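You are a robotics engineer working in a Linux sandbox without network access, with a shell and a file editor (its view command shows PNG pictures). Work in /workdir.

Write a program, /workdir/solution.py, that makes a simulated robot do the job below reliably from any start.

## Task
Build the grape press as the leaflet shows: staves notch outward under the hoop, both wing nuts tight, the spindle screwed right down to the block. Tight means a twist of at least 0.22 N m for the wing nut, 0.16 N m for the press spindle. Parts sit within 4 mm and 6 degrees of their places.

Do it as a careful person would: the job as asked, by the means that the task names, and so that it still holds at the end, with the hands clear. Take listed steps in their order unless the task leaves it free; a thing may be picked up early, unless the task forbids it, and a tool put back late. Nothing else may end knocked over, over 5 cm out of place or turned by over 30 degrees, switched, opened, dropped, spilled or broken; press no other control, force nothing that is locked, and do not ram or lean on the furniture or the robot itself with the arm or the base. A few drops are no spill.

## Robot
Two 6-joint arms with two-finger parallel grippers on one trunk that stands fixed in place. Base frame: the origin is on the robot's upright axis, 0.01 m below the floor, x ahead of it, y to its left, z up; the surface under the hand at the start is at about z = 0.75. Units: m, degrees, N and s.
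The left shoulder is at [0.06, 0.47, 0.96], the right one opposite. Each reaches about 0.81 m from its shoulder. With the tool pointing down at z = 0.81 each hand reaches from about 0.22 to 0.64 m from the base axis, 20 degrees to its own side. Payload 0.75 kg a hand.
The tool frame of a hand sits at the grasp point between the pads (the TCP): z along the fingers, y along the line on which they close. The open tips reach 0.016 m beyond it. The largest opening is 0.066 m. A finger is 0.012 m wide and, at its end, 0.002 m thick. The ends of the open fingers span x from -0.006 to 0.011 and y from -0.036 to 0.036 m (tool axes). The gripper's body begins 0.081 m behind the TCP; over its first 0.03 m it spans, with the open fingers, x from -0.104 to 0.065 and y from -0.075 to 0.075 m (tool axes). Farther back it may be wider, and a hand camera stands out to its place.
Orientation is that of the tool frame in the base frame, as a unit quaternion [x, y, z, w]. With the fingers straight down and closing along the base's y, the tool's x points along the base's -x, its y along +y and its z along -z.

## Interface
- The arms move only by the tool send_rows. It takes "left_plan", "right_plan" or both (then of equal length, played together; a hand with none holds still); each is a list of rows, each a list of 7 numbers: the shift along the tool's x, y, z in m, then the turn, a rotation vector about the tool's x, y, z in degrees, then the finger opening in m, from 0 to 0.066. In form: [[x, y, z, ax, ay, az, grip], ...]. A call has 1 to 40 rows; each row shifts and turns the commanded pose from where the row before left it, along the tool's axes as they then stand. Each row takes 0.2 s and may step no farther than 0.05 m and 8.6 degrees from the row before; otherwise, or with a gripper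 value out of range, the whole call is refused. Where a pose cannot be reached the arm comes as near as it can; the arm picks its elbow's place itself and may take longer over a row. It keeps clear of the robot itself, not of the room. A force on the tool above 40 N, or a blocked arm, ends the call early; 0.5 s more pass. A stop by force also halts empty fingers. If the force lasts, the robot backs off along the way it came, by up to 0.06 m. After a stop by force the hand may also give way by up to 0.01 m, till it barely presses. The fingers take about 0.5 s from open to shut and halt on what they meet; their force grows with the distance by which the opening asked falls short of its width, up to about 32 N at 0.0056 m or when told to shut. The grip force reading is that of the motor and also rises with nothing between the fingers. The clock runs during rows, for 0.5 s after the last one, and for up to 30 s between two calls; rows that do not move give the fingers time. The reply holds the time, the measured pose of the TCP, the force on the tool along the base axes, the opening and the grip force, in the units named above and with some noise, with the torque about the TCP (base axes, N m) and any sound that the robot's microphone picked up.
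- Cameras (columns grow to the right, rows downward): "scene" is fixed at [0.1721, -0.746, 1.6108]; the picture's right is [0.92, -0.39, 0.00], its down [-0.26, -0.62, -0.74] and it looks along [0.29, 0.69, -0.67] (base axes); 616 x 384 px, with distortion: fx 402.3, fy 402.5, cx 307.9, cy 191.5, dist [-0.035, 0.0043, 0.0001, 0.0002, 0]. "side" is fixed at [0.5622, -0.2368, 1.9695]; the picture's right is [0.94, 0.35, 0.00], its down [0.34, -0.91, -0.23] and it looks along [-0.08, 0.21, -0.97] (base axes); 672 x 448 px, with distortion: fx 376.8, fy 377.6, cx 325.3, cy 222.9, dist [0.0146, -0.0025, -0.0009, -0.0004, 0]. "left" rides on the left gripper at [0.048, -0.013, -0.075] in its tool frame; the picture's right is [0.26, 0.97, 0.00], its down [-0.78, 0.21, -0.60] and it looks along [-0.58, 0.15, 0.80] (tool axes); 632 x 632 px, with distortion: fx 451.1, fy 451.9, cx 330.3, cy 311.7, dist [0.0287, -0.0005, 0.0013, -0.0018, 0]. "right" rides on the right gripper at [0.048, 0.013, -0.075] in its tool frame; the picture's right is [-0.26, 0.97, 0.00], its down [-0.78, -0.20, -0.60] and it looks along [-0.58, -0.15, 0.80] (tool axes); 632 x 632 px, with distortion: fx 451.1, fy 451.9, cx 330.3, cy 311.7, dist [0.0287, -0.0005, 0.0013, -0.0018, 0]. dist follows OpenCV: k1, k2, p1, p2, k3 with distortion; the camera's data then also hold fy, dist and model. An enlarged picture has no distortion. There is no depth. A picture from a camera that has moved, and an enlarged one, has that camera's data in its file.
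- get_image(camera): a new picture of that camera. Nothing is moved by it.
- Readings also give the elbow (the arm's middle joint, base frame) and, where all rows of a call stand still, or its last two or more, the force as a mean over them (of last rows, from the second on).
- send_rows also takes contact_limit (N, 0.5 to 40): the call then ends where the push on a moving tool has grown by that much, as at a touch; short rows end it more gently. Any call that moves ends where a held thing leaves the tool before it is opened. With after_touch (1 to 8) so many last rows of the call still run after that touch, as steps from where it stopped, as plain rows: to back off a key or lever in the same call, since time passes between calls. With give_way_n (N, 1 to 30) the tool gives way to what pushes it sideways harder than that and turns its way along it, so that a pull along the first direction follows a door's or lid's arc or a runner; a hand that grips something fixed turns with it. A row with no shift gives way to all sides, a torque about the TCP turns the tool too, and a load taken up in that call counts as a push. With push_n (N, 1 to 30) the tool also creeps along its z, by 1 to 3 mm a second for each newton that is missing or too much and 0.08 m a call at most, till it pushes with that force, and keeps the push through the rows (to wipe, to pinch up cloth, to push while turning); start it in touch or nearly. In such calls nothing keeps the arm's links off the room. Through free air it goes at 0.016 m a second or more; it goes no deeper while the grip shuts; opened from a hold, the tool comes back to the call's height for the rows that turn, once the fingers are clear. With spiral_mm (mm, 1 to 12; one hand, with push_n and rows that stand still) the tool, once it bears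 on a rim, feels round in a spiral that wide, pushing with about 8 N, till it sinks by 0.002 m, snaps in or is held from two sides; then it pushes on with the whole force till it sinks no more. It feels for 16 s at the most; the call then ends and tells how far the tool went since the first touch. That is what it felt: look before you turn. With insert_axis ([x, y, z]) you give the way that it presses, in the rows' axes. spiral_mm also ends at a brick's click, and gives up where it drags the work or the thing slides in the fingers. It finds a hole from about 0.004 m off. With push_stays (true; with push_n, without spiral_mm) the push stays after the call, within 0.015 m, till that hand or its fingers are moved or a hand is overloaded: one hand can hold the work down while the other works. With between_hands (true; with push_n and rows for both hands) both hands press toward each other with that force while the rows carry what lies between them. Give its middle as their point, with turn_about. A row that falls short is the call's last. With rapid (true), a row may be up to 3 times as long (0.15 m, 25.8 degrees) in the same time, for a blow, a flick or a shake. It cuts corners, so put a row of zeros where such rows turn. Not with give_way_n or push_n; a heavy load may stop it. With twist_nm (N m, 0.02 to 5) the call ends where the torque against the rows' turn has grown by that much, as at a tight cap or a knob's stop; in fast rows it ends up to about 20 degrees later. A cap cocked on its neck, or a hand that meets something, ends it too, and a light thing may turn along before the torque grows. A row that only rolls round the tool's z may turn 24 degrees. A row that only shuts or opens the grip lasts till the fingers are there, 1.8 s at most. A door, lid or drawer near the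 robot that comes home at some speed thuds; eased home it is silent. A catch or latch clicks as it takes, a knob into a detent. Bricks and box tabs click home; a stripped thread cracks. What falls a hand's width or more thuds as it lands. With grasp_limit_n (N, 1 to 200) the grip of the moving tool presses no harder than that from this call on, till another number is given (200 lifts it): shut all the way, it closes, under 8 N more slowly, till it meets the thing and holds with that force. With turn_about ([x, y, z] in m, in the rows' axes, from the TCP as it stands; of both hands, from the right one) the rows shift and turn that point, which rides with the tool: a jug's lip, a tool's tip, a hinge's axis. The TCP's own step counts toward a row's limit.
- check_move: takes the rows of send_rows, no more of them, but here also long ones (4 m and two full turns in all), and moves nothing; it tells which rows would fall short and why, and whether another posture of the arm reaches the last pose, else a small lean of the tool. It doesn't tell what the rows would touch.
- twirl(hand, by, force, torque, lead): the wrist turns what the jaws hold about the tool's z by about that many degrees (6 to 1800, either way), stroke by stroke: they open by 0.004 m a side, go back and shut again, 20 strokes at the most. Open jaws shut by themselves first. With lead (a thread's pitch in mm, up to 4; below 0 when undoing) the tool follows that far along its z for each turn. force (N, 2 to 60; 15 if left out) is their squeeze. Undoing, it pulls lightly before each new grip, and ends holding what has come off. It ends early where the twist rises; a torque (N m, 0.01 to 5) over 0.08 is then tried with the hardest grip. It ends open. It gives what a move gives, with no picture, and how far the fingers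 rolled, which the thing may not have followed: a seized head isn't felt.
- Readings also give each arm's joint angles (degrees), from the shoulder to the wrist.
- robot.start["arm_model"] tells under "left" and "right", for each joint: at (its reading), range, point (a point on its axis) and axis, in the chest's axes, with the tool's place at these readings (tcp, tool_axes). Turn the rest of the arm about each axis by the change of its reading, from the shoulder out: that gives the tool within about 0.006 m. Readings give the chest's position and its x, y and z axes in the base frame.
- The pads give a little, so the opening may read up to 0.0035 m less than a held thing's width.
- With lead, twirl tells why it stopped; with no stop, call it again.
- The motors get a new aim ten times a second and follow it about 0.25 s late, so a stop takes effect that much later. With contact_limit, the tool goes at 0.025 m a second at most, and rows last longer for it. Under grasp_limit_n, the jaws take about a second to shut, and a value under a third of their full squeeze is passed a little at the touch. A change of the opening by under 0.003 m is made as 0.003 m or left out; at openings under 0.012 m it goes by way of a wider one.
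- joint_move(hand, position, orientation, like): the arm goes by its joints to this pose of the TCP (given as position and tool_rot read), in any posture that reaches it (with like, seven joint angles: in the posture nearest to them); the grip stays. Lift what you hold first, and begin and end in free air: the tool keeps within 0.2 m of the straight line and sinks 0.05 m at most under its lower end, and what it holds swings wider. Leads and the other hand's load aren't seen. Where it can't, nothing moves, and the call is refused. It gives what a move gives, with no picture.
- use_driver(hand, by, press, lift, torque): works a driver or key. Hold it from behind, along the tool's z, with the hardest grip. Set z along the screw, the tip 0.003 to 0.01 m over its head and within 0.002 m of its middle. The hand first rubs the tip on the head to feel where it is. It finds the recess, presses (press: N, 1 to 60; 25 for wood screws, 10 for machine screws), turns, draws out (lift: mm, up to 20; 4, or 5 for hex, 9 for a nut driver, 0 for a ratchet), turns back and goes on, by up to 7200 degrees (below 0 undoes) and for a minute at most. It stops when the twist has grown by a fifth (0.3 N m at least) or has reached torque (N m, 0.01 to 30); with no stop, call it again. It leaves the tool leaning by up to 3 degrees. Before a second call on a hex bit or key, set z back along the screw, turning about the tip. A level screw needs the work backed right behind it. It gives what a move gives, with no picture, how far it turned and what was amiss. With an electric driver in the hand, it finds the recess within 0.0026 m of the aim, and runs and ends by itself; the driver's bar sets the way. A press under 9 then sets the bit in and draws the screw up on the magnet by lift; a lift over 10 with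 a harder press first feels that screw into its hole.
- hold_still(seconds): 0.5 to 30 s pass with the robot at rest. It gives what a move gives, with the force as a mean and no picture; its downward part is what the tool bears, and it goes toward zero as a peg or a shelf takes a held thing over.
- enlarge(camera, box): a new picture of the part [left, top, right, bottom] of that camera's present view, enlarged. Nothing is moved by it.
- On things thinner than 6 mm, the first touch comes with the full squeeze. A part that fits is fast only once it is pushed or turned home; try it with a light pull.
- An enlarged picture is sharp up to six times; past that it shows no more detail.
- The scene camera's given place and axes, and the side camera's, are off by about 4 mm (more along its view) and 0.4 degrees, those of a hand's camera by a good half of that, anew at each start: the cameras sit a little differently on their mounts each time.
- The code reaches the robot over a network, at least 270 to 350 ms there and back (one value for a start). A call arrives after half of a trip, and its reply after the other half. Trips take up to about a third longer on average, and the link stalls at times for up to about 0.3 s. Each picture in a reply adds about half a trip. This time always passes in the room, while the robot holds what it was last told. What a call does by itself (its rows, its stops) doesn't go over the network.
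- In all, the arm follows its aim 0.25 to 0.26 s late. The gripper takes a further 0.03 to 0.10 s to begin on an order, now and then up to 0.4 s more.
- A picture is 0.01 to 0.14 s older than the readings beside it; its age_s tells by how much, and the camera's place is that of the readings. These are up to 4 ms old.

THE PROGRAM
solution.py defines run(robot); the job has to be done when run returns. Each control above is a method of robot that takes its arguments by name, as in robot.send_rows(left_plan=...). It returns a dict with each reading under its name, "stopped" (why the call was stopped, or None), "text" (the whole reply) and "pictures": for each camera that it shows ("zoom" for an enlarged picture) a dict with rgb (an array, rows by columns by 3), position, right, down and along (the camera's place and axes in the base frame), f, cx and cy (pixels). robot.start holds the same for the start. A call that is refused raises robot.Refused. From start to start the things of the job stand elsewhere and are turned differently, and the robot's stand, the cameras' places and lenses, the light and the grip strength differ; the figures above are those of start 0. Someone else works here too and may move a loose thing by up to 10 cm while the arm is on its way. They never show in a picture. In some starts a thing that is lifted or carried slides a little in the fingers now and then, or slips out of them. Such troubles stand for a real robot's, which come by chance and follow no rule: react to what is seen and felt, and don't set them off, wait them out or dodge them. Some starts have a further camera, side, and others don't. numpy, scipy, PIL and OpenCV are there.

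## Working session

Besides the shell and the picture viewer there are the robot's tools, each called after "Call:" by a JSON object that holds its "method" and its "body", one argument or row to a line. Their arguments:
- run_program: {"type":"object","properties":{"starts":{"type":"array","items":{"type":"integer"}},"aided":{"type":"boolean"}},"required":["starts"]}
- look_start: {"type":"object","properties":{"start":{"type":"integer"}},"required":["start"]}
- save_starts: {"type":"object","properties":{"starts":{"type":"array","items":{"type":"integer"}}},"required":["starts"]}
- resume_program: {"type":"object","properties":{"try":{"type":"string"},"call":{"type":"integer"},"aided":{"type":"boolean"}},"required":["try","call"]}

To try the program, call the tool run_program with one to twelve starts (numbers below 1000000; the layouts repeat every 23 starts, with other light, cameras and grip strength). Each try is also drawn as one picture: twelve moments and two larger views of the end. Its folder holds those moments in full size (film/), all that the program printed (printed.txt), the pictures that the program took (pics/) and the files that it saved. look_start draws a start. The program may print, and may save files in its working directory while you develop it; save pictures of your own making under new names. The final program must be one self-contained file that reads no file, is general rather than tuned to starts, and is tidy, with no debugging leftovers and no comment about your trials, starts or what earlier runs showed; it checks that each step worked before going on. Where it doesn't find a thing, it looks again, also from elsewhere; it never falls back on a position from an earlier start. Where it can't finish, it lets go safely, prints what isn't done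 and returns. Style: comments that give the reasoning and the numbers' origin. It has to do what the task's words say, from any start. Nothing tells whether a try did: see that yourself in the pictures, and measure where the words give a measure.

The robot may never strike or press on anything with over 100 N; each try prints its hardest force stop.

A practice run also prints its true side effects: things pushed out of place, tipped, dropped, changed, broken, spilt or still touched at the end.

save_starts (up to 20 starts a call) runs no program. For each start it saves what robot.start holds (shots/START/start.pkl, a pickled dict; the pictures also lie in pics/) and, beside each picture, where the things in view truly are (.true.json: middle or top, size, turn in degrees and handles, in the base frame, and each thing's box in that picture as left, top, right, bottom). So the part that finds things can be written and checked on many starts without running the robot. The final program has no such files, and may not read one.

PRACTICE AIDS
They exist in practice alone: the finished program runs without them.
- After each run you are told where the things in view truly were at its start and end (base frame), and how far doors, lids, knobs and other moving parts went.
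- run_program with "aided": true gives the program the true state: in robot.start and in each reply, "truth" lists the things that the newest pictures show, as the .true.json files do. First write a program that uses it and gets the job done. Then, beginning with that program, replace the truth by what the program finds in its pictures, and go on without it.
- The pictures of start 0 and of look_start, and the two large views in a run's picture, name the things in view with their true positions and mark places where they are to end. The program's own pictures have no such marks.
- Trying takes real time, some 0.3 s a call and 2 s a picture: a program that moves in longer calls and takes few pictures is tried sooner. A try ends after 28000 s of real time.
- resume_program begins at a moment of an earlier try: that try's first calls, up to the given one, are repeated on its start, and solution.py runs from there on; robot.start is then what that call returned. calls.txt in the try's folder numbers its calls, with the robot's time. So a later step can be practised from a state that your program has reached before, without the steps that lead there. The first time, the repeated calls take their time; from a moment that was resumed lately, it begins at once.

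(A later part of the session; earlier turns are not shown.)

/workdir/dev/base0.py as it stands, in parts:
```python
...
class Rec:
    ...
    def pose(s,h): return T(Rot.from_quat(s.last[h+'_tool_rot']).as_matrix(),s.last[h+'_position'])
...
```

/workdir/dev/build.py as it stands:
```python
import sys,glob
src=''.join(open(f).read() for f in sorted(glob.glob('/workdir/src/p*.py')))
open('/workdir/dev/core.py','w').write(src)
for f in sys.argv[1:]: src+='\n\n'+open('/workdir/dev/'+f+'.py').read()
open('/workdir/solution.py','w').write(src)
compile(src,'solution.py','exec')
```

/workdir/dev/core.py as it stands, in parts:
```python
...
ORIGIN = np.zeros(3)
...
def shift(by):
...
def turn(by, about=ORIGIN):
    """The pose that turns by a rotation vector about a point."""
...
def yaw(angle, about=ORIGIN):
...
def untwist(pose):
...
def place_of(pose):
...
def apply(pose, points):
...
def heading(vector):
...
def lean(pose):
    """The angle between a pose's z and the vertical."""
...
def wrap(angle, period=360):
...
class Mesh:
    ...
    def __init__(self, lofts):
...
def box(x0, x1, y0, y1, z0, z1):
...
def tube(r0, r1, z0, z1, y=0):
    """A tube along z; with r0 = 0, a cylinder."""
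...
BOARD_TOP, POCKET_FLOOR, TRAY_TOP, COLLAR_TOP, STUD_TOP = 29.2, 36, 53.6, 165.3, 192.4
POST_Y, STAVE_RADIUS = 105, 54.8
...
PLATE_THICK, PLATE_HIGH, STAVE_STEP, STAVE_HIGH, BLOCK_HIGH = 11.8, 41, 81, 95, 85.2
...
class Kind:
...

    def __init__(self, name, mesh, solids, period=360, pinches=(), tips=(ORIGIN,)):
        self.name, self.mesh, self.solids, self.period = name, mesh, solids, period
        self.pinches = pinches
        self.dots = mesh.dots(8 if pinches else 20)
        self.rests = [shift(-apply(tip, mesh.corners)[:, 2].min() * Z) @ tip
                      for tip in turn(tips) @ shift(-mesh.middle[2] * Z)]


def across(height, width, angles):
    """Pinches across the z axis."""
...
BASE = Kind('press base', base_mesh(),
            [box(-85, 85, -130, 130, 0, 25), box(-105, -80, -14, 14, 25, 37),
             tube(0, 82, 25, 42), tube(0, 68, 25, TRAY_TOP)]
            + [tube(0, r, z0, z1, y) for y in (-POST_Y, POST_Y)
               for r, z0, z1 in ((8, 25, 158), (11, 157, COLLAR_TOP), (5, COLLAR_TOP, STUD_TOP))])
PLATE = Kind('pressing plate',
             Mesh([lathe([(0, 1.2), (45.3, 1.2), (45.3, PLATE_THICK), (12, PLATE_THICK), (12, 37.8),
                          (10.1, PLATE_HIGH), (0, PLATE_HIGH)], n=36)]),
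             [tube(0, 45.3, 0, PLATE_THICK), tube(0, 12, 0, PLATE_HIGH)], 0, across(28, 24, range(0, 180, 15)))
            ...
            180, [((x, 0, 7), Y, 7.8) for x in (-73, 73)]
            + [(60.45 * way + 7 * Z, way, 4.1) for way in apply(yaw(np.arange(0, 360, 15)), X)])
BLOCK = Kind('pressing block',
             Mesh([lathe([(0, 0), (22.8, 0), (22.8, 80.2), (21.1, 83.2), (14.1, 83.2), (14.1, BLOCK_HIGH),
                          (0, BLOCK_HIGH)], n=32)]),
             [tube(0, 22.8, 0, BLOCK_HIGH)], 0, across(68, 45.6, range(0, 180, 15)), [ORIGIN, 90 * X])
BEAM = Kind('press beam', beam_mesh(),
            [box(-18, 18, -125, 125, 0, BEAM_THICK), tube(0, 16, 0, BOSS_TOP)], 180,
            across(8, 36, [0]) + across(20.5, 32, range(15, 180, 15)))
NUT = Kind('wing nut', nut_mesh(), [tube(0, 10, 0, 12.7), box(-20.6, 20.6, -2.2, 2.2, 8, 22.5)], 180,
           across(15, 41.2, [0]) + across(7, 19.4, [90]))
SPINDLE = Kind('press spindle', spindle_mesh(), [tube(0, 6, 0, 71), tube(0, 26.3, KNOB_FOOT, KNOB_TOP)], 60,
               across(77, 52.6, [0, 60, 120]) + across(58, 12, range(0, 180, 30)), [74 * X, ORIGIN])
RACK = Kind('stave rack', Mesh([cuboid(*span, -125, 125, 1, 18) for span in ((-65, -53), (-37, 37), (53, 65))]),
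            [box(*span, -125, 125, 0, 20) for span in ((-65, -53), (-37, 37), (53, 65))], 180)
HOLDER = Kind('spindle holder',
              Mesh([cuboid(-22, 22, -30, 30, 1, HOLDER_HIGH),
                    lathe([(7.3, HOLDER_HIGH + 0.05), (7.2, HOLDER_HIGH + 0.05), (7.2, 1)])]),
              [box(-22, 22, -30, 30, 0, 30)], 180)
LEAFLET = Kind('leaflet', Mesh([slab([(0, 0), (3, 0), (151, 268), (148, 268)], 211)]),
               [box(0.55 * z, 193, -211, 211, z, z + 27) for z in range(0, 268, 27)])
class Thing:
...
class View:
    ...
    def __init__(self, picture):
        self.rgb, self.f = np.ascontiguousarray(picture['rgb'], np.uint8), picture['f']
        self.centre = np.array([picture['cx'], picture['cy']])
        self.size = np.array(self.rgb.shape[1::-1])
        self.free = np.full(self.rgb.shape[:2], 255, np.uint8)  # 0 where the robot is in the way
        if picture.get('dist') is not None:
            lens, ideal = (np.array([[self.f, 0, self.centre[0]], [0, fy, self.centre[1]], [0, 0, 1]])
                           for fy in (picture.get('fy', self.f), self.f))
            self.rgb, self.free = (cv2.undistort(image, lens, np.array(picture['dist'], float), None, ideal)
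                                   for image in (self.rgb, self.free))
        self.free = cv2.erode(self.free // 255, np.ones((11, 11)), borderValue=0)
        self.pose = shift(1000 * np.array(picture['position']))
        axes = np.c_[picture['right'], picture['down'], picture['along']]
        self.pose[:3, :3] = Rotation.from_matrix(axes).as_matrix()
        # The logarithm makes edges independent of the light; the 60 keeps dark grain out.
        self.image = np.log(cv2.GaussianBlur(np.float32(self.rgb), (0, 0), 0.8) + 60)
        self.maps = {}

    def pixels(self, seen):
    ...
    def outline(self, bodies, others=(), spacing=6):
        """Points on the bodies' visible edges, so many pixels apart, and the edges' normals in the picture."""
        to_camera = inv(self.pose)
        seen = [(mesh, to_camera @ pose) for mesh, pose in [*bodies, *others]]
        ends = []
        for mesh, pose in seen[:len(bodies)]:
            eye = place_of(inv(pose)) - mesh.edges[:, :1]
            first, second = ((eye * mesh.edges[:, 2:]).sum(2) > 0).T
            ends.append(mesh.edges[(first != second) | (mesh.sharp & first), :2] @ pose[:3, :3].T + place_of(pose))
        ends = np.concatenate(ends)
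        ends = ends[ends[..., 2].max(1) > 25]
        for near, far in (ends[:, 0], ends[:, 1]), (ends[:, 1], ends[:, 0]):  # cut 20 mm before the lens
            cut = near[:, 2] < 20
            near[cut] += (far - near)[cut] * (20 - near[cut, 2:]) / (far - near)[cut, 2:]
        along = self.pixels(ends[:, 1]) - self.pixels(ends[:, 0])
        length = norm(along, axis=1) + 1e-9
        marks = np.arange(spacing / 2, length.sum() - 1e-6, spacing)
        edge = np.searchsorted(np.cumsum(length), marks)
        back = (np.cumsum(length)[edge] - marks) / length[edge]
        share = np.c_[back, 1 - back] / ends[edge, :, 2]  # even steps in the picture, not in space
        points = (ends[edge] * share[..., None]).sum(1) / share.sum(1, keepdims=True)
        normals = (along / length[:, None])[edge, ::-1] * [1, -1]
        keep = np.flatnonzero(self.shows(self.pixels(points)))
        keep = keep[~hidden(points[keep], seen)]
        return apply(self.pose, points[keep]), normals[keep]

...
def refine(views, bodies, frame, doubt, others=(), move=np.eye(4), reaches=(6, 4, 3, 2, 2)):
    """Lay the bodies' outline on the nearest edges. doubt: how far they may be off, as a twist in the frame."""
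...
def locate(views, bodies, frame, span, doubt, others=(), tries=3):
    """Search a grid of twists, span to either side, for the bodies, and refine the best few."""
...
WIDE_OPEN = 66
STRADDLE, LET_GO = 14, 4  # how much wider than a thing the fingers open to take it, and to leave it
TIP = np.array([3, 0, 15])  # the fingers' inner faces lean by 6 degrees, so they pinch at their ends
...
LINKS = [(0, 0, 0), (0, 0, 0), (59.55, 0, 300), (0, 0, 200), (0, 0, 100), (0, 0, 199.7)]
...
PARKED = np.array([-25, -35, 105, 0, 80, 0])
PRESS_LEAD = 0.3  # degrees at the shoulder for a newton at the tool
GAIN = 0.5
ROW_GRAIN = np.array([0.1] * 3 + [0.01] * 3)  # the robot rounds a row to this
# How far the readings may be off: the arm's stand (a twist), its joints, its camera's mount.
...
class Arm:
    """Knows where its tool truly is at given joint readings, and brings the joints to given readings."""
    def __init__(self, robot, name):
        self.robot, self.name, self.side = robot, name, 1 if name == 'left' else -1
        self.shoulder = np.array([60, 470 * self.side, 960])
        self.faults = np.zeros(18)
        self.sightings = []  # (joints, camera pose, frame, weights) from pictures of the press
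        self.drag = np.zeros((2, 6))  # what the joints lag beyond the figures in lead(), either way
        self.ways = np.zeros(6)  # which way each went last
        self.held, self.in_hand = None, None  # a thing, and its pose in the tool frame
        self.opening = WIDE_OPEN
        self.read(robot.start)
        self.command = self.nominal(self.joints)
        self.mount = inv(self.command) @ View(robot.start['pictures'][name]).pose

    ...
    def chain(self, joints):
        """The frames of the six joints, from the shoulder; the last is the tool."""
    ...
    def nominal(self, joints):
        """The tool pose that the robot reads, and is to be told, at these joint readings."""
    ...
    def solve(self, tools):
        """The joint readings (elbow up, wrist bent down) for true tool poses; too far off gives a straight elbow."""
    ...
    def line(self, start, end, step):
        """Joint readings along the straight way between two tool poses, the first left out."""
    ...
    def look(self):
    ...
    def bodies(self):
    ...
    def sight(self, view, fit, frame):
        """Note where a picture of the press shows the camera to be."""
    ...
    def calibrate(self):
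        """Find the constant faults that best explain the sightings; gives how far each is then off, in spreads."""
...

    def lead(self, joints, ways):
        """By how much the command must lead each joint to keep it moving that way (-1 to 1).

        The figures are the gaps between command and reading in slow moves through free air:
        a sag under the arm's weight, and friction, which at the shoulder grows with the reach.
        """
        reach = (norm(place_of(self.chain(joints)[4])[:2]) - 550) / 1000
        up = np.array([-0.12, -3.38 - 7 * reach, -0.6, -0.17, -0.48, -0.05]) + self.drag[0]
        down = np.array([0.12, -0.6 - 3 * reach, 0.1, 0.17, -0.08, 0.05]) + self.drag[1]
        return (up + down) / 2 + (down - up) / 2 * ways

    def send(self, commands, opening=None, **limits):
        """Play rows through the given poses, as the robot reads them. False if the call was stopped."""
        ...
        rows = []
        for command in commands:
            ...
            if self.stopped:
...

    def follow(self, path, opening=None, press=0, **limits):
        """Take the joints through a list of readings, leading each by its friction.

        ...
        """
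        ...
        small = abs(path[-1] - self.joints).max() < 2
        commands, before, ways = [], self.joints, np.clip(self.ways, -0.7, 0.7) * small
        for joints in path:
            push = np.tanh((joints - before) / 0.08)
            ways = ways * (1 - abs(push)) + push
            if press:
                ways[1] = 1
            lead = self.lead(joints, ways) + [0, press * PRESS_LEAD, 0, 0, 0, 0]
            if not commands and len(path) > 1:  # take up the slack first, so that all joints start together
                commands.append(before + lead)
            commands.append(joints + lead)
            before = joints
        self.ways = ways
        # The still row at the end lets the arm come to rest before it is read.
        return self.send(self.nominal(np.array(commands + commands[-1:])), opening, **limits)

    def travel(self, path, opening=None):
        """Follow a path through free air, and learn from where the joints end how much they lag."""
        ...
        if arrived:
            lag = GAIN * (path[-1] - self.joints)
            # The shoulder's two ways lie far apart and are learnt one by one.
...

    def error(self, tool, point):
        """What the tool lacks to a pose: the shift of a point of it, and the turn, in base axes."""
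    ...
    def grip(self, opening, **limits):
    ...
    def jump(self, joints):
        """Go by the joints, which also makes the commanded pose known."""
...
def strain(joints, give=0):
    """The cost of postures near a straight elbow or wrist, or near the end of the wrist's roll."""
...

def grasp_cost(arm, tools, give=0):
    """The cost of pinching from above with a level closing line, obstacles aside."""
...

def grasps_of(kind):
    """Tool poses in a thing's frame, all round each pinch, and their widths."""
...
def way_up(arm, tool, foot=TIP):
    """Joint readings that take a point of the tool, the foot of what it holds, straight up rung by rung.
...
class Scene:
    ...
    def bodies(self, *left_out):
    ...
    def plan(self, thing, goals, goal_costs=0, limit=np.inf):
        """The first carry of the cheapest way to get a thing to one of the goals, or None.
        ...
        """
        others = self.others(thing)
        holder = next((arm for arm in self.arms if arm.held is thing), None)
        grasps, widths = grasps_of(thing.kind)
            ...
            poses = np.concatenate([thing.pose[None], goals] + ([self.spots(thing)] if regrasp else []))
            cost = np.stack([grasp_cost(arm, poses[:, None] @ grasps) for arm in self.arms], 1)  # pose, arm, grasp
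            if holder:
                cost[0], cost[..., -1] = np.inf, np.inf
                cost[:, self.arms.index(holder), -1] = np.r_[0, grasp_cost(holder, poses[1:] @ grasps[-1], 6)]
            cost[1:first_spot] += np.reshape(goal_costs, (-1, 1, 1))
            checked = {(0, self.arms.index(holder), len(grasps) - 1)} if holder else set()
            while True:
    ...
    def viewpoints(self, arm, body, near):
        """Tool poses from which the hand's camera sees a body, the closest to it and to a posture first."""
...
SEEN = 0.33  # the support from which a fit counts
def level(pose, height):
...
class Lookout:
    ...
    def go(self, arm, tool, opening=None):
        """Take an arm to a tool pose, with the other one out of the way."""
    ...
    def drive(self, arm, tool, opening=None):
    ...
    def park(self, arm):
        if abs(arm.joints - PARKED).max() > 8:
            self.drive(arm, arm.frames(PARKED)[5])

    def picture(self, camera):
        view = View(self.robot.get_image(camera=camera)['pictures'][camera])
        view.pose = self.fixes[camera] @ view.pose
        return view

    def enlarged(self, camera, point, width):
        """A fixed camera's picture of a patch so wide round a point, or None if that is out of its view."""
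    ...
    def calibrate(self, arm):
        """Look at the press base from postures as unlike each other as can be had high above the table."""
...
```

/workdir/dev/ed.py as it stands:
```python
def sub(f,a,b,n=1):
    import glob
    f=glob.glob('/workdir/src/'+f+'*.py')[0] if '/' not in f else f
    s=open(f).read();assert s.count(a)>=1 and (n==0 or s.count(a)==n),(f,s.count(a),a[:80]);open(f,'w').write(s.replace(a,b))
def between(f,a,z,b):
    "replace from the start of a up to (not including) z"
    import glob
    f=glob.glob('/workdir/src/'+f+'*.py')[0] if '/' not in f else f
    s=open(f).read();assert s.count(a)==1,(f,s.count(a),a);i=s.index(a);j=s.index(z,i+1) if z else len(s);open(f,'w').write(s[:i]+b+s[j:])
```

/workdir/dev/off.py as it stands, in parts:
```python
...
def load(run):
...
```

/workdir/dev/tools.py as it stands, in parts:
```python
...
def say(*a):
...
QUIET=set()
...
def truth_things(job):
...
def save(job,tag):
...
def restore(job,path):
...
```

```bash
cd /workdir && cat > /tmp/ed2.py <<'E'
import sys;sys.path.insert(0,'/workdir/dev')
from ed import *
# ---- shapes
sub('p1',"def __init__(self, name, mesh, solids, period=360, pinches=(), tips=(ORIGIN,)):","def __init__(self, name, mesh, solids, period=360, pinches=(), tips=(ORIGIN,), kg=0.04):")
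sub('p1',"        self.pinches = pinches\n","        self.pinches, self.kg = pinches, kg\n")
sub('p1',"""[box(-85, 85, -130, 130, 0, 25), box(-105, -80, -14, 14, 25, 37),
             tube(0, 82, 25, 42), tube(0, 68, 25, TRAY_TOP)]""","""[box(-85, 85, -130, 130, 0, BOARD_TOP), box(-105, -80, -14, 14, BOARD_TOP, 41),
             tube(0, 82, 0, 46), tube(0, 68, 0, TRAY_TOP)]""")
sub('p1',"((8, 25, 158), (11, 157, COLLAR_TOP),","((8, 0, 162), (11, 161, COLLAR_TOP),")
sub('p1',"apply(yaw(np.arange(0, 360, 15)), X)])\nBLOCK","apply(yaw(np.arange(0, 360, 7.5)), X)], kg=0.2)\nBLOCK")
sub('p1',"[ORIGIN, 90 * X])\nBEAM","[ORIGIN, 90 * X], 0.1)\nBEAM")
sub('p1',"across(20.5, 32, range(15, 180, 15)))","across(20.5, 32, range(15, 180, 15)), kg=0.3)")
sub('p1',"[74 * X, ORIGIN])","[74 * X, ORIGIN], 0.1)")
# ---- vision
sub('p2',"        self.maps = {}\n","        self.maps, self.blockers = {}, []  # blockers: bodies of the robot\n")
sub('p2',"[*bodies, *others]]","[*bodies, *others, *self.blockers]]")
# ---- arm
sub('p3',"GAIN = 0.5\n","STALL = 4.5  # the lead, in degrees, at which the shoulder's motor has no more to give\nSAG = np.array([0, -1.2, -0.2, 0, -0.1, 0])  # the lead with which a stop leaves the joints\n")
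sub('p3',"lag = GAIN * (path[-1] - self.joints)","lag = (path[-1] - self.joints) / 2")
sub('p3',"                self.command = self.nominal(self.joints)\n                return False","                self.command = self.nominal(self.joints + SAG)\n                return False")
between('p3',"    def lead(self, joints, ways):","    def send(",'''    def burden(self, joints, kg):
        """The lead that the shoulder needs to lift. It grows with how far out elbow, wrist and tool are."""
        frames = self.chain(joints)
        elbow, wrist, tool = (place_of(frames[[2, 4, 5]]) * frames[0][..., :3, 0]).sum(-1) / 1000
        return 5.8 * wrist - 1.7 * elbow + (1 + 4.7 * kg) * tool - 0.37

    def lead(self, burden, ways):
        """By how much the command must lead each joint to keep it moving that way (-1 to 1).

        The figures are the gaps between command and reading after slow moves through free air.
        """
        up = np.array([-0.13, -burden, -0.55, -0.06, -0.3, -0.03]) + self.drag[0]
        down = np.array([0.13, -burden / 7, -0.1, 0.06, -0.05, 0.03]) + self.drag[1]
        return (up + down) / 2 + (down - up) / 2 * ways

''')
between('p3',"        commands, before, ways = [], self.joints, np.clip","        self.ways = ways\n",'''        commands, before, ways = [], self.joints, np.clip(self.ways, -0.7, 0.7) * small
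        ways[1] = 1 if press else ways[1]
        for joints, burden in zip(path, self.burden(np.array(path), self.held.kind.kg if self.held else 0)):
            push = np.tanh((joints - before) / 0.08)
            ways = ways * (1 - abs(push)) + push
            lead = self.lead(burden, ways) + [0, press * PRESS_LEAD, 0, 0, 0, 0]
            if not commands and len(path) > 1:  # take up the slack first, so that all joints start together
                commands.append(before + lead)
            # Near its stall the shoulder lifts only slowly, and sticks unless the elbow jiggles it.
            spare, rise = STALL - burden, max(before[1] - joints[1], 0)
            for step in np.linspace(before, joints, int(rise / max(0.4, 2 * spare - 0.5)) + 2)[1:]:
                jiggle = 0.4 * (-1) ** len(commands) if spare < 0.8 and rise > 0.4 else 0
                commands.append(step + lead + [0, 0, jiggle, 0, 0, 0])
            before = joints
''')
sub('p3',"np.array(commands + commands[-1:])","np.array(commands + [before + lead])")
# ---- plan
between('p4',"def grasp_cost(arm, tools, give=0):","def grasps_of",'''def grasp_cost(arm, tools, kg=0, give=0):
    """The cost of pinching from above with a level closing line, and of lifting from there; obstacles aside."""
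    cost = np.full(tools.shape[:-2], np.inf)
    fair = (tools[..., 2, 2] < -0.1 + 0.02 * give) & (abs(tools[..., 2, 1]) < 0.14 + 0.02 * give)
    fair &= norm(apply(tools, np.negative(LINKS[5])) - arm.shoulder, axis=-1) < 640  # saves time
    if fair.any():
        # The camera sees a held thing best from below the fingers, with the tool leaning by some 30 degrees.
        tilt = np.degrees(np.arctan2(-tools[fair][:, 2, 0], -tools[fair][:, 2, 2]))
        joints = arm.solve(tools[fair])
        heavy = np.maximum(arm.burden(joints, kg) - (STALL - 1), 0) / 0.3
        cost[fair] = strain(joints, give) + ((tilt - 30) / 35) ** 2 + heavy ** 2
    return cost


''')
sub('p4',"grasp_cost(arm, poses[:, None] @ grasps) for arm in self.arms], 1)  # pose, arm, grasp","grasp_cost(arm, poses[:, None] @ grasps, kg) for arm in self.arms], 1)  # pose, arm, grasp")
sub('p4',"poses[1:] @ grasps[-1], 6)]","poses[1:] @ grasps[-1], kg, 6)]")
sub('p4',"        others = self.others(thing)\n        holder","        others, kg = self.others(thing), thing.kind.kg\n        holder")
sub('p4',"            checked = {(0,","""            if thing.kind in (NUT, SPINDLE):  # the goals are turns about the thread; the first stroke must be long
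                blocked = [np.isinf(np.roll(cost[1:first_spot], k, 0)) for k in range(1, len(goals) // 3 + 1)]
                cost[1:first_spot] += 20 * np.maximum.accumulate(blocked).mean(0) ** 2
            checked = {(0,""")
sub('p5',"""        view.pose = self.fixes[camera] @ view.pose
        return view

    def find_base""","""        view.pose, view.blockers = self.fixes[camera] @ view.pose, self.arms[0].bodies() + self.arms[1].bodies()
        return view

    def find_base""")
sub('p5',"""            self.drive(arm, arm.frames(PARKED)[5])
""","""            self.drive(arm, arm.frames(PARKED)[5])
            arm.jump(PARKED)
""")
E
python3 /tmp/ed2.py && cat > src/p6_job.py <<'E'


# ---------------------------------------------------------------------------------------------
# Taking and placing
# ---------------------------------------------------------------------------------------------

def above(pose, height):
    return shift(height * Z) @ pose


def misfit(kind, pose, seat):
    """How far a pose is from a seat: sideways, upward, in lean and in turn."""
    off = inv(seat) @ pose
    return np.array([norm((place_of(pose) - place_of(seat))[:2]), pose[2, 3] - seat[2, 3], lean(off),
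                     abs(wrap(heading(off[:3, 0]), kind.period)) if kind.period else 0])


class Handler(Lookout):
    """Takes parts and puts them down."""

    def close_views(self, arm, thing):
        """The hand's picture and, for a thing at the press, the fixed cameras', all set true on the press base."""
        views, base = [arm.look()], self.scene.base
        if norm((thing.middle - base.middle)[:2]) < 140:
            width = 2.4 * thing.kind.mesh.radius + 40
            views += filter(None, [self.enlarged(camera, thing.middle, width) for camera in self.fixed])
            for view in views:
                fit = refine([view], [base.body], self.middle, [1, 1, 1, 0.2, 0.2, 0.2],
                             self.scene.bodies(base, thing) + [thing.body])
                if fit.support > 0.45 and fit.count > 60:
                    if view is views[0]:
                        arm.sight(view, fit, self.middle)
                        arm.calibrate()
                    view.pose = inv(fit.move) @ view.pose
        return views

    def inspect(self, arm, thing, near, span):
        """Look at a thing from close by and correct its pose. False if it is not there."""
        for tool in itertools.islice(self.scene.viewpoints(arm, thing.body, near), 0, 12, 6):
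            self.go(arm, tool, WIDE_OPEN)
            if self.check_place([arm.look()], thing, span):
                return True
        return False

    def check_place(self, views, thing, span):
        fit = locate(views, [thing.body], shift(thing.middle), [span, span, 0, 0, 0, span],
                     [span / 2, span / 2, 0.7, 0.3, 0.3, span / 2], self.scene.bodies(thing))
        found = fit.support > SEEN and fit.count > 25
        if found:
            thing.pose = fit.move @ thing.pose
        return found

    def check_hold(self, arm):
        """See how a thing sits in the fingers now. False if it is gone."""
        thing = arm.held
        thing.pose = arm.tool @ arm.in_hand
        views, others = self.close_views(arm, thing), self.scene.bodies()
        # It can slide between the pads and swing about the closing line; the rest is nearly fixed.
        frame, freedom = arm.tool @ shift(TIP), np.array([1, 0.4, 1, 0.7, 2, 0.7])
        fit = locate(views, [thing.body], frame, np.zeros(6), freedom, others)
        wide = locate(views, [thing.body], frame, [8, 0, 8, 4, 20, 4], 5 * freedom, others)
        fit = wide if wide.support > fit.support + 0.08 else fit
        thing.pose = fit.move @ thing.pose
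        arm.in_hand = inv(arm.tool) @ thing.pose
        return fit.support > SEEN and arm.gap > 1

    def take(self, thing, carry):
        """Pinch a thing and lift it a little. False if it was not there, or did not come along."""
        arm = carry.arm
        self.go(arm, above(thing.pose @ carry.grasp, 32), carry.width + STRADDLE)
        for height, span in ((27, 6), (0, 3)):
            arm.settle(above(thing.pose @ carry.grasp, height), within=(2, 3, 2))
            if not self.check_place([arm.look()], thing, span):
                return False
        arm.settle(thing.pose @ carry.grasp, within=(1, 1, 1.5))
        arm.grip(0)
        arm.held, arm.in_hand = thing, inv(arm.tool) @ thing.pose
        arm.travel(way_up(arm, arm.tool, place_of(arm.in_hand))[1:4])
        return self.check_hold(arm)

    def bring(self, arm, pose, within):
        arm.settle(pose @ inv(arm.in_hand), place_of(arm.in_hand), within)

    def lower(self, arm, pose, step):
        """Take the held thing down towards a pose; gives how much too high it stays."""
        arm.follow(arm.line(arm.tool, pose @ inv(arm.in_hand), step))
        return (arm.tool @ arm.in_hand)[2, 3] - pose[2, 3]

    def put(self, arm, seat, depth):
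        """Lower the held thing into a seat whose last so many mm are a close fit. False if it won't go in.

        The arm lands within about 1 mm of its aim, which is more than some seats leave, so the thing
        pecks lightly at places round the aim till it sinks in.
        """
        thing = arm.held
        self.go(arm, above(seat, depth + 22) @ inv(arm.in_hand))
        for attempt in range(14):
            self.bring(arm, above(seat, depth + (5 if attempt else 12)), (2, 3, 2))
            if not self.check_hold(arm):
                return False
            aim = shift(apply(yaw(137.5 * attempt), 0.5 * np.sqrt(max(attempt - 2, 0)) * X)) @ seat
            self.bring(arm, above(aim, depth + 2), (0.5, 1.2, 0.8) if depth else (1, 2, 1))
            if not depth or self.lower(arm, above(aim, depth - 7), 1.5) < 4:
                self.lower(arm, above(seat, -4), 3)
                if not self.check_hold(arm):
                    return False
                if (misfit(thing.kind, thing.pose, seat) < [3, 2.5, 5, 5]).all():
                    return True
        return False

    def release(self, arm, extra=LET_GO):
        arm.grip(arm.gap + 1.5 + extra)  # the pads give by about 1.5 mm
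        arm.held = None
        arm.travel(way_up(arm, arm.tool)[1:4])
E
cat > dev/x1.py <<'E'
def tr(name,p):
    c=[t for t in STATE['truth'] if t['name']==name]
    if c:
        t=min(c,key=lambda t:norm(np.array(t['centre'])*1000-p));return t['centre'],t['yaw'],t['tilt'],t['foot_top_z']
_settle=Arm.settle
def settle(s,tool,point=TIP,*a,**k):
    n=STATE['n'];r=_settle(s,tool,point,*a,**k);say('   settle',r,STATE['n']-n,-s.error(tool,point),'q',s.joints);return r
Arm.settle=settle
_lower=Handler.lower
def lower(s,arm,pose,step):
    r=_lower(s,arm,pose,step);say('   lower',untwist(inv(pose)@arm.tool@arm.in_hand));return r
Handler.lower=lower
_misfit=misfit
def misfit(*a):
    r=_misfit(*a);say('   misfit',r);return r
def move(job,things,goals,depth,gc=0,keep=False):
    for i in range(4):
        c,th=min(((job.scene.plan(t,goals,gc),t) for t in things),key=lambda x:x[0].cost if x[0] else 1e9);things=[th]
        ok=job.inspect(c.arm,th,c.arm.solve(th.pose@c.grasp),20);c=job.scene.plan(th,goals,gc)
        say('TAKE',th.kind.name,ok,c.arm.name,c.width,apply(c.grasp,TIP),'cost',round(c.cost,1),'goal',c.goal,'at',th.middle,tr(th.kind.name,th.middle))
        ok=job.take(th,c);say('held',ok,'gap',c.arm.gap);assert ok
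        c=job.scene.plan(th,goals,gc);say('PUT',c.goal,round(c.cost,1),untwist(c.target))
        if keep and c.goal is not None: return c
        ok=job.put(c.arm,c.target,0 if c.goal is None else depth);assert ok
        job.release(c.arm,STRADDLE if c.goal is None else LET_GO);job.check_place(job.close_views(c.arm,th),th,4);say('LEFT',untwist(inv(c.target)@th.pose),tr(th.kind.name,th.middle))
        if c.goal is not None: th.seat=c.target;save(job,th.kind.name);return c
def fixtures(job):
    sc=job.scene;P=sc.base.pose;t=[t for t in STATE['all'] if t['name']=='leaflet']
    sc.things+=[Thing(RACK,P@shift([0,310,0])),Thing(HOLDER,P@shift([55,-345,0])),Thing(LEAFLET,P@shift([190,0,0]))]
def spindle(job):
    th=[t for t in job.scene.things if t.kind is SPINDLE][0];V=[job.enlarged(c,th.middle,200) for c in job.fixed]
    f=max((locate(V,[(SPINDLE.mesh,p)],shift(th.middle),[20,20,0,0,0,15],[20,20,3,1,1,15],job.scene.bodies(th))._replace(sureness=p) for p in yaw(np.arange(0,360,30),th.middle)@th.pose),key=lambda f:f.support)
    th.pose=f.move@f.sureness
def resume(robot,ck):
    robot.start=dict(robot.start,pictures=pickle.load(open(f'/workdir/shots/{ck.split("start")[1].split("/")[0]}/start.pkl','rb'))['pictures'],**{k:v for k,v in robot.hold_still(seconds=.5).items() if k!='pictures'})
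    job=Handler(robot);restore(job,f'/workdir/runs/{ck}.pkl');STATE['n']+=1;return job
E
cat > dev/x2.py <<'E'
@guarded
def run(robot):
    job=Handler(robot);job.find_base();sc=job.scene;P=sc.base.pose;STATE['all']=[]
    for a in job.arms: job.calibrate(a);say('cal',a.faults,a.calibrate());job.park(a)
    truth_things(job);fixtures(job);QUIET.add('<genexpr>');spindle(job);save(job,'cal')
    get=lambda k:[t for t in sc.things if t.kind is k and t.seat is None]
    ring=lambda z,step,y=0:P@shift([0,y,z])@yaw(np.arange(0,360,step))
    plate=get(PLATE)[0];move(job,[plate],ring(TRAY_TOP,15),0)
    move(job,get(BLOCK),level(plate.pose,sc.table+TRAY_TOP+PLATE_THICK)@yaw(np.arange(0,360,15)),PLATE_HIGH-PLATE_THICK)
    move(job,get(BEAM),ring(COLLAR_TOP,180),STUD_TOP-COLLAR_TOP)
    c=move(job,get(NUT),ring(STUD_TOP,10,-POST_Y),0,keep=True)
    job.go(c.arm,above(c.target,22)@inv(c.arm.in_hand));job.bring(c.arm,above(c.target,8),(2,3,2));job.check_hold(c.arm);job.target=c.target;save(job,'nut over')
E
python3 dev/build.py tools x1 x2
```

```text
(no output)
```

Call:
{"method": "run_program", "body": {
  "starts": [0,13,9,22],
  "aided": true
}}

```text
start 0: the program ran to its end; ended at 337 s after 202 calls; force stops 0; side effects: bpress nut0 is still touched; picture: runs/019_start0/film.png
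truly, at the start (base frame, m): oak stave middle [0.621, 0.494, 0.797], turned -146.0 degrees; oak stave middle [0.477, 0.391, 0.797], turned 177.0 degrees; oak stave middle [0.474, 0.326, 0.797], turned 177.0 degrees; oak stave middle [0.386, 0.227, 0.797], turned 55.0 degrees; oak stave middle [0.746, 0.49, 0.797], turned 73.0 degrees; oak stave middle [0.567, 0.386, 0.797], turned 177.0 degrees; oak stave middle [0.563, 0.321, 0.797], turned 177.0 degrees; oak stave middle [0.668, 0.208, 0.797], turned 56.0 degrees; iron hoop middle [0.693, 0.353, 0.757], turned -82.0 degrees; pressing plate middle [0.325, -0.058, 0.77], turned -65.0 degrees; pressing block middle [0.529, -0.184, 0.792], turned -65.0 degrees; press beam middle [0.641, -0.332, 0.761], turned -85.0 degrees; wing nut middle [0.303, -0.242, 0.761], turned 141.0 degrees; wing nut middle [0.401, -0.303, 0.761], turned 139.0 degrees; press spindle middle [0.505, -0.289, 0.767], turned -140.0 degrees
truly, at the end (base frame, m): oak stave middle [0.621, 0.494, 0.797], turned -146.0 degrees; oak stave middle [0.477, 0.391, 0.797], turned 177.0 degrees; oak stave middle [0.474, 0.326, 0.797], turned 177.0 degrees; oak stave middle [0.386, 0.227, 0.797], turned 55.0 degrees; oak stave middle [0.746, 0.49, 0.797], turned 73.0 degrees; oak stave middle [0.567, 0.386, 0.797], turned 177.0 degrees; oak stave middle [0.563, 0.321, 0.797], turned 177.0 degrees; oak stave middle [0.668, 0.208, 0.797], turned 56.0 degrees; iron hoop middle [0.693, 0.353, 0.757], turned -82.0 degrees; pressing plate middle [0.504, 0.047, 0.824], turned -58.0 degrees; pressing block middle [0.503, 0.048, 0.858], turned -143.0 degrees; press beam middle [0.504, 0.047, 0.926], turned -93.0 degrees; wing nut middle [0.498, -0.059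, 0.961], turned -83.0 degrees; wing nut middle [0.401, -0.303, 0.761], turned 139.0 degrees; press spindle middle [0.505, -0.289, 0.767], turned -139.0 degrees; leaflet middle [0.804, 0.033, 0.882], turned -89.0 degrees

start 13: the program ran to its end; ended at 275 s after 159 calls; force stops 0; side effects: bpress nut0 is still touched; picture: runs/019_start13/film.png
truly, at the start (base frame, m): oak stave middle [0.308, 0.388, 0.796], turned 118.0 degrees; oak stave middle [0.421, 0.319, 0.796], turned -176.0 degrees; oak stave middle [0.352, 0.303, 0.796], turned 153.0 degrees; oak stave middle [0.43, 0.189, 0.796], turned -176.0 degrees; oak stave middle [0.524, 0.436, 0.796], turned 28.0 degrees; oak stave middle [0.511, 0.325, 0.796], turned -176.0 degrees; oak stave middle [0.515, 0.261, 0.796], turned -176.0 degrees; oak stave middle [0.495, 0.152, 0.796], turned 70.0 degrees; iron hoop middle [0.683, 0.299, 0.755], turned -29.0 degrees; pressing plate middle [0.397, -0.207, 0.769], turned -27.0 degrees; pressing block middle [0.639, -0.106, 0.791], turned 154.0 degrees; press beam middle [0.688, -0.31, 0.759], turned -86.0 degrees; wing nut middle [0.28, -0.227, 0.76], turned -108.0 degrees; wing nut middle [0.471, -0.401, 0.76], turned -1.0 degrees; press spindle middle [0.537, -0.277, 0.766], turned -91.0 degrees
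truly, at the end (base frame, m): oak stave middle [0.308, 0.388, 0.796], turned 118.0 degrees; oak stave middle [0.421, 0.319, 0.796], turned -176.0 degrees; oak stave middle [0.352, 0.303, 0.796], turned 153.0 degrees; oak stave middle [0.43, 0.189, 0.796], turned -176.0 degrees; oak stave middle [0.524, 0.436, 0.796], turned 28.0 degrees; oak stave middle [0.511, 0.325, 0.796], turned -176.0 degrees; oak stave middle [0.515, 0.261, 0.796], turned -176.0 degrees; oak stave middle [0.495, 0.152, 0.796], turned 70.0 degrees; iron hoop middle [0.683, 0.299, 0.755], turned -29.0 degrees; pressing plate middle [0.494, -0.017, 0.823], turned 179.0 degrees; pressing block middle [0.493, -0.017, 0.857], turned 125.0 degrees; press beam middle [0.491, -0.019, 0.924], turned -86.0 degrees; wing nut middle [0.499, -0.125, 0.957], turned -6.0 degrees; wing nut middle [0.471, -0.401, 0.76], turned -1.0 degrees; press spindle middle [0.528, -0.278, 0.766], turned -148.0 degrees; leaflet middle [0.81, -0.038, 0.881], turned -87.0 degrees

start 9: the program ran to its end; ended at 231 s after 125 calls; force stops 5, the hardest at 40 N; side effects: bpress beam is still touched; picture: runs/019_start9/film.png
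truly, at the start (base frame, m): oak stave middle [0.45, 0.428, 0.779], turned -70.0 degrees; oak stave middle [0.45, 0.325, 0.779], turned -176.0 degrees; oak stave middle [0.323, 0.195, 0.779], turned 117.0 degrees; oak stave middle [0.327, 0.09, 0.779], turned -102.0 degrees; oak stave middle [0.575, 0.451, 0.779], turned -11.0 degrees; oak stave middle [0.54, 0.331, 0.779], turned -176.0 degrees; oak stave middle [0.544, 0.266, 0.779], turned -176.0 degrees; oak stave middle [0.548, 0.201, 0.779], turned -176.0 degrees; iron hoop middle [0.667, 0.342, 0.739], turned 96.0 degrees; pressing plate middle [0.349, -0.121, 0.752], turned -97.0 degrees; pressing block middle [0.618, -0.254, 0.774], turned 16.0 degrees; press beam middle [0.766, -0.377, 0.743], turned 24.0 degrees; wing nut middle [0.446, -0.207, 0.743], turned -132.0 degrees; wing nut middle [0.397, -0.326, 0.743], turned -60.0 degrees; press spindle middle [0.493, -0.31, 0.749], turned 174.0 degrees
truly, at the end (base frame, m): oak stave middle [0.45, 0.428, 0.779], turned -70.0 degrees; oak stave middle [0.45, 0.325, 0.779], turned -176.0 degrees; oak stave middle [0.323, 0.195, 0.779], turned 117.0 degrees; oak stave middle [0.327, 0.09, 0.779], turned -102.0 degrees; oak stave middle [0.575, 0.451, 0.779], turned -11.0 degrees; oak stave middle [0.54, 0.331, 0.779], turned -176.0 degrees; oak stave middle [0.544, 0.266, 0.779], turned -176.0 degrees; oak stave middle [0.548, 0.201, 0.779], turned -176.0 degrees; iron hoop middle [0.667, 0.342, 0.739], turned 96.0 degrees; pressing plate middle [0.517, -0.011, 0.806], turned -26.0 degrees; pressing block middle [0.517, -0.011, 0.84], turned -19.0 degrees; press beam middle [0.758, -0.38, 0.743], turned 23.0 degrees; wing nut middle [0.446, -0.207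, 0.743], turned -132.0 degrees; wing nut middle [0.397, -0.326, 0.743], turned -60.0 degrees; press spindle middle [0.493, -0.31, 0.749], turned 174.0 degrees; leaflet middle [0.781, -0.032, 0.865], turned -82.0 degrees
"solution.py", line 1237, in put
    self.go(arm, above(seat, depth + 22) @ inv(arm.in_hand))
    ~~~~~~~^^^^^^^^^^^^^^^^^^^^^^^^^^^^^^^^^^^^^^^^^^^^^^^^^
  File "solution.py", line 1063, in go
    self.drive(arm, tool, opening)
    ~~~~~~~~~~^^^^^^^^^^^^^^^^^^^^
  File "solution.py", line 1069, in drive
    raise Trouble(f'the {arm.name} arm keeps being stopped ({arm.stopped})')
<run_path>.Trouble: the right arm keeps being stopped (stopped in row 5 (right hand): the force on the tool passed its limit at 40 N (the readings are from after the stop); the commanded pose is now the measured one)

start 22: the program ran to its end; ended at 291 s after 169 calls; force stops 0; side effects: bpress nut1 is still touched; picture: runs/019_start22/film.png
truly, at the start (base frame, m): oak stave middle [0.477, 0.451, 0.791], turned 153.0 degrees; oak stave middle [0.365, 0.335, 0.791], turned 99.0 degrees; oak stave middle [0.369, 0.22, 0.791], turned -88.0 degrees; oak stave middle [0.438, 0.211, 0.791], turned -5.0 degrees; oak stave middle [0.753, 0.404, 0.791], turned -91.0 degrees; oak stave middle [0.583, 0.342, 0.791], turned 175.0 degrees; oak stave middle [0.578, 0.277, 0.791], turned 175.0 degrees; oak stave middle [0.378, 0.141, 0.791], turned -76.0 degrees; iron hoop middle [0.689, 0.29, 0.75], turned -5.0 degrees; pressing plate middle [0.308, -0.079, 0.764], turned -36.0 degrees; pressing block middle [0.55, -0.153, 0.786], turned 78.0 degrees; press beam middle [0.631, -0.379, 0.754], turned 108.0 degrees; wing nut middle [0.339, -0.248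, 0.755], turned 89.0 degrees; wing nut middle [0.428, -0.494, 0.755], turned 136.0 degrees; press spindle middle [0.451, -0.333, 0.761], turned -173.0 degrees
truly, at the end (base frame, m): oak stave middle [0.477, 0.451, 0.791], turned 153.0 degrees; oak stave middle [0.365, 0.335, 0.791], turned 99.0 degrees; oak stave middle [0.369, 0.22, 0.791], turned -88.0 degrees; oak stave middle [0.438, 0.211, 0.791], turned -5.0 degrees; oak stave middle [0.753, 0.404, 0.791], turned -91.0 degrees; oak stave middle [0.583, 0.342, 0.791], turned 175.0 degrees; oak stave middle [0.578, 0.277, 0.791], turned 175.0 degrees; oak stave middle [0.378, 0.141, 0.791], turned -76.0 degrees; iron hoop middle [0.689, 0.29, 0.75], turned -5.0 degrees; pressing plate middle [0.512, 0.005, 0.818], turned -36.0 degrees; pressing block middle [0.513, 0.005, 0.852], turned -12.0 degrees; press beam middle [0.51, 0.005, 0.919], turned 85.0 degrees; wing nut middle [0.339, -0.248, 0.755], turned 89.0 degrees; wing nut middle [0.501, -0.101, 0.952], turned -164.0 degrees; press spindle middle [0.451, -0.333, 0.761], turned -173.0 degrees; leaflet middle [0.745, -0.021, 0.876], turned -92.0 degrees
```

```bash
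cd /workdir && cat > dev/tr.sh <<'E'
#!/bin/bash
# trace of a run from call $2 to $3, compact
awk -v a=${2:-0} -v b=${3:-99999} '{n=substr($1,2)+0; if($1!~/^\[/ || (n>=a && n<=b)) print}' /workdir/runs/$1/trace.txt | sed -E 's/ sd \[[^]]*\]//; s/ [0-9]+s\]/]/; s/ +/ /g; s/\[ /[/g; s/ \]/]/g' | cut -c1-${4:-170}
E
chmod +x dev/tr.sh; dev/tr.sh 019_start0 50 | grep -v "calibrate\| cal " | sed -E 's/ q \[.*//' ; dev/tr.sh 019_start9 108 120; tail -1 runs/019_start0/trace.txt
```

```text
[52] check_place sup 0.81 n 282 [1.5 -3.1 1. -0.1 -0. 0.2]
[52] TAKE pressing plate True left 24 [0. 0. 28.] cost 0.1 goal 20 at [326.5 -61.1 777.3] ([0.325, -0.058, 0.77], -65.0, 0, [0.75, 0.791])
[55] settle True 2 [-0.3 -1.3 1.2 -0.1 0. 0.1]
[56] check_place sup 0.87 n 228 [-0. 0.5 0.1 0.2 -0. -0.9]
[57] settle True 1 [-1. 0.6 -0.8 0.2 0.5 0.2]
[58] check_place sup 0.87 n 308 [0.3 -0.2 0.6 -0. -0.1 0.9]
[66] settle False 8 [0.8 0.7 -0. 0.4 0.2 -0.]
[69] check_hold sup 0.78 n 247 [0.4 0.5 -0.2 -0.1 -0. -0.1]
[69] check_hold sup 0.76 n 248 [0.4 0.5 -0.2 -1.4 0.1 -2.3]
[69] held True gap 22.599999999999998
[69] PUT 20 0.1 [501.9 49.7 810. 0. 0. -61.2]
[71] settle True 1 [1. -1.2 0.5 -0.2 -0. -0.1]
[74] check_hold sup 0.37 n 470 [1. 0.1 1.8 0.1 -0.1 0.1]
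[74] check_hold sup 0.58 n 464 [2.2 0.4 6.2 0.6 -0.3 1.7]
[76] settle True 2 [0.5 0.3 0.3 -0. -0.3 0.]
[77] lower [0.7 -0.4 3.4 0.1 -0.2 0.1]
[80] check_hold sup 0.60 n 474 [-0.2 -0.1 -0.4 0. 0. 0.3]
[80] check_hold sup 0.59 n 470 [-0.2 -0.1 -0.4 0.6 0. 1.4]
[80] misfit [0.8 -0.1 0.1 0.]
[85] check_place sup 0.75 n 531 [-1. -0.1 0.7 -0. 0.2 1.1]
[85] LEFT [0.2 -1.5 0.6 -0. -0. 0.9] ([0.503, 0.045, 0.824], -58.0, 0, [0.804, 0.845])
[85] CKPT pressing plate real 145 cpu 6
[89] check_place sup 0.76 n 227 [4.9 3.3 0.4 0.1 -0.3 6.9]
[89] TAKE pressing block True right 45.6 [0. 0. 68.] cost 0.7 goal 19 at [533.9 -180.7 799.4] ([0.529, -0.184, 0.792], -65.0, 0, [0.75, 0.835])
[90] settle True 0 [-0.6 -0.2 2.9 -0.6 0.4 -0.2]
[91] check_place sup 0.75 n 260 [0. 0.2 0.1 -0.2 -0. 1.8]
[92] settle True 1 [0.1 0.5 0.2 -0. 0.2 -0.]
[93] check_place sup 0.77 n 277 [-0.1 -0.1 0.1 0.1 0.1 -0.2]
[93] settle True 0 [0.1 0.6 0.1 -0.2 0. 0.2]
[96] check_hold sup 0.75 n 232 [0. -0.3 0.1 0. 0.2 0.1]
[96] check_hold sup 0.75 n 232 [-0. -0.3 0.1 -1.1 0.1 -1.3]
[96] held True gap 44.4
[96] PUT 19 0.6 [500.7 48.8 821.8 -0. -0. -135.3]
[99] settle True 2 [-1.6 -1.1 -2.3 -0.5 0.2 -0.1]
[102] check_hold sup 0.57 n 415 [-0.7 0.1 -0. -0.3 0.1 -0.3]
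[102] check_hold sup 0.75 n 416 [0.5 0.2 1.5 -0.1 0.1 -0.2]
[110] settle False 8 [0.8 -0.4 1.8 -0.4 0.2 0.1]
[111] lower [-0.5 0.3 0.2 0.2 0.1 0.2]
[112] lower [-2.9 -1.1 3.2 0.1 0.7 0.7]
[115] check_hold sup 0.79 n 365 [-0.3 -0. -0.6 0. 0.8 -0.2]
[115] check_hold sup 0.79 n 365 [-0.3 0. -0.6 2.6 0.7 2.8]
[115] misfit [2.1 -0.1 0.1 0.]
[120] check_place sup 0.68 n 510 [-0.1 -0.1 0.6 -0. -0. -1.6]
[120] LEFT [-1.7 -1.1 0.5 0.1 -0.1 -0.8] ([0.503, 0.048, 0.858], -143.0, 0, [0.816, 0.901])
[120] CKPT pressing block real 207 cpu 8
[122] check_place sup 0.82 n 279 [9.8 7.6 -0.6 0.1 -0.1 1.7]
[122] TAKE press beam True right 32 [0. 0. 20.5] cost 3.1 goal 0 at [650.8 -324.4 766.8] ([0.641, -0.332, 0.761], -85.0, 0, [0.75, 0.772])
[124] settle True 1 [1.6 -1.1 1.3 -1.1 -0.3 -0.4]
[125] check_place sup 0.77 n 354 [-0.3 0.4 0.3 -0.1 0. -0.1]
[126] settle True 1 [0.4 0.8 0.3 -0. 0. -0.2]
[127] check_place sup 0.79 n 366 [0.2 0.1 0.2 0.4 -0.4 0.4]
[127] settle True 0 [0.3 0.7 0.1 -0.5 0.4 -0.6]
[130] check_hold sup 0.74 n 350 [-0.2 -0.4 0.8 0.5 0.1 0.5]
[130] check_hold sup 0.74 n 352 [-0.2 -0.5 0.8 0.5 0.1 0.5]
[130] held True gap 30.700000000000003
[130] PUT 0 2.6 [501.9 49.7 921.7 0. 0. -1.2]
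[133] settle True 2 [-1. 0.6 1.7 0.3 0. 0.1]
[136] check_hold sup 0.66 n 579 [0.5 -0.5 -0.7 -0.6 -0. 0.5]
[136] check_hold sup 0.66 n 579 [0.5 -0.6 -0.7 -0.6 -0. 0.6]
[138] settle True 2 [-0.2 0.2 -0.2 -0. -0.1 0.1]
[139] lower [1.4 1.8 5.7 0.8 -0.2 -0.]
[140] settle True 1 [-0.4 -0.3 -1.9 0.2 -0.2 -0.1]
[143] check_hold sup 0.68 n 579 [0.3 0.3 -0.2 0. 0.2 -0.1]
[143] check_hold sup 0.69 n 582 [0.2 -0.1 -0.1 -0.3 0.4 0.1]
[151] settle False 8 [0.7 -0.1 -0.6 0.3 -0.1 -0.1]
[152] lower [1. 1. 4.8 0.4 -0.4 -0.2]
[153] settle True 1 [-0.9 -1.1 -2.7 0.5 -0.5 -0.2]
[156] check_hold sup 0.69 n 587 [-0.2 -0.4 -0.1 -0.1 -3.2 0.6]
[156] check_hold sup 0.69 n 586 [-0.1 -0.4 -0.1 -0.1 -3.3 0.6]
[164] settle False 8 [0.1 0.9 -2.6 -0.4 0.2 -0.1]
[165] lower [0.2 2.4 6.8 0.6 -0.3 0.3]
[166] settle True 1 [-0.3 0.1 -2.9 0.1 -0.2 0.2]
[169] check_hold sup 0.69 n 581 [0. 0.1 0.1 0.4 0.1 -0.2]
[169] check_hold sup 0.69 n 579 [0. 0.1 0.1 0.4 0.1 -0.2]
[173] settle True 4 [-0.1 -0.1 0.5 0.4 -0.1 -0.2]
[174] lower [-0.4 -0.4 0.1 -0.1 -0.1 -0.2]
[175] lower [-0.2 0.6 3.5 0.2 -0.2 0.1]
[178] check_hold sup 0.72 n 570 [-0. 0.2 0. -0.2 -0.2 -0.1]
[178] check_hold sup 0.67 n 571 [0. 0.1 -0. -0.5 0.4 0.2]
[178] misfit [0.8 -0.5 0.4 0.2]
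[183] check_place sup 0.71 n 536 [0.3 -0.4 0.3 -0.4 0.2 -0.3]
[183] LEFT [-0.1 0.3 -0.2 -0. -0. -0.1] ([0.504, 0.047, 0.926], -93.0, 0, [0.915, 0.937])
[183] CKPT press beam real 311 cpu 11
[185] check_place sup 0.70 n 121 [6.8 -2.7 0.2 -0.1 -0.1 1.9]
[185] TAKE wing nut True right 19.4 [0. 0. 7.] cost 0.7 goal 28 at [309.8 -244.7 767.8] ([0.303, -0.242, 0.761], 141.0, 0, [0.75, 0.773])
[187] settle True 1 [0.9 0.5 1.1 -0.1 0.1 -0.]
[188] check_place sup 0.62 n 180 [-0.7 0.8 0.6 -0. -0.1 0.4]
[189] settle True 1 [0.9 -0.5 -0.1 -0.2 0.3 -0.]
[190] check_place sup 0.63 n 165 [-0.1 0.2 -0.2 -0.1 -0.2 -0.3]
[194] settle True 4 [-0.5 0.1 -0. 0.2 0.7 -0.6]
[197] check_hold sup 0.70 n 125 [-0.1 0. 0.2 0.1 -0.1 -0.]
[197] check_hold sup 0.70 n 124 [-0.1 0. 0.2 0.1 -0.1 -0.]
[197] held True gap 18.0
[197] PUT 28 0.6 [499.7 -55.3 948.8 0. 0. -81.2]
[199] settle True 1 [-0.8 -1.4 -0.2 -0.6 0.3 0.1]
[202] check_hold sup 0.60 n 126 [-0.4 -0.1 0.2 0.1 0.2 0.3]
[202] check_hold sup 0.63 n 126 [-0.6 -0.2 0.6 0. 0.3 0.3]
[202] CKPT nut over real 341 cpu 12
[202] END real 341 cpu 12
[111] check_place sup 0.65 n 362 [-1.1 0.2 -0.3 0. -0.2 -0.2]
[111] LEFT [-0.3 1.5 -0.6 0.1 0.2 -0.2] ([0.517, -0.011, 0.84], -19.0, 0, [0.798, 0.883])
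[111] CKPT pressing block real 198 cpu 8
[113] check_place sup 0.90 n 310 [-3.7 1.8 0.4 0. -0.2 0.4]
[113] TAKE press beam True right 32 [0. 0. 20.5] cost 7.2 goal 1 at [762.3 -375.2 747.4] ([0.766, -0.377, 0.743], 24.0, 0, [0.732, 0.754])
[115] settle True 1 [-0.4 -0.7 -1.9 0. 0.3 -0.1] q [10.9 59.6 58.7 -43.5 17.4 51.2]
[116] check_place sup 0.81 n 346 [-0.9 -0.4 -0.3 0.1 0.1 -0.]
[117] settle True 1 [0.2 -0.8 0.7 -0.1 -0.1 0.1] q [10.9 62.5 58. -49.1 15.6 56.9]
[118] check_place sup 0.75 n 360 [0.4 -0.1 0.6 -0.2 -0.5 0.2]
[118] settle True 0 [-0.1 -0.7 0.2 0. 0.4 -0.1] q [10.9 62.5 58. -49.1 15.6 56.9]
[120] ! send_rows stops so far: 1, the hardest at 40 N | stopped in row 8 (right hand): the force on the tool passed its limit at 40 N (the readings are from after the st
 File "solution.py", line 1316, in run
 try: f(Rec(robot))
 ~^^^^^^^^^^^^
 File "solution.py", line 1369, in run
 move(job,get(BEAM),ring(COLLAR_TOP,180),STUD_TOP-COLLAR_TOP)
 ~~~~^^^^^^^^^^^^^^^^^^^^^^^^^^^^^^^^^^^^^^^^^^^^^^^^^^^^^^^^
 File "solution.py", line 1345, in move
 ok=job.put(c.arm,c.target,0 if c.goal is None else depth);assert ok
 File "solution.py", line 1237, in put
 self.go(arm, above(seat, depth + 22) @ inv(arm.in_hand))
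 ~~~~~~~^^^^^^^^^^^^^^^^^^^^^^^^^^^^^^^^^^^^^^^^^^^^^^^^^
 File "solution.py", line 1063, in go
 self.drive(arm, tool, opening)
 ~~~~~~~~~~^^^^^^^^^^^^^^^^^^^^
 File "solution.py", line 1069, in drive
 raise Trouble(f'the {arm.name} arm keeps being stopped ({arm.stopped})')
<run_path>.Trouble: the right arm keeps being stopped (stopped in row 5 (right hand): the force on the tool passed its limit at 40 N (the readings are from after the stop

[202 336s] END real 341 cpu 12
```

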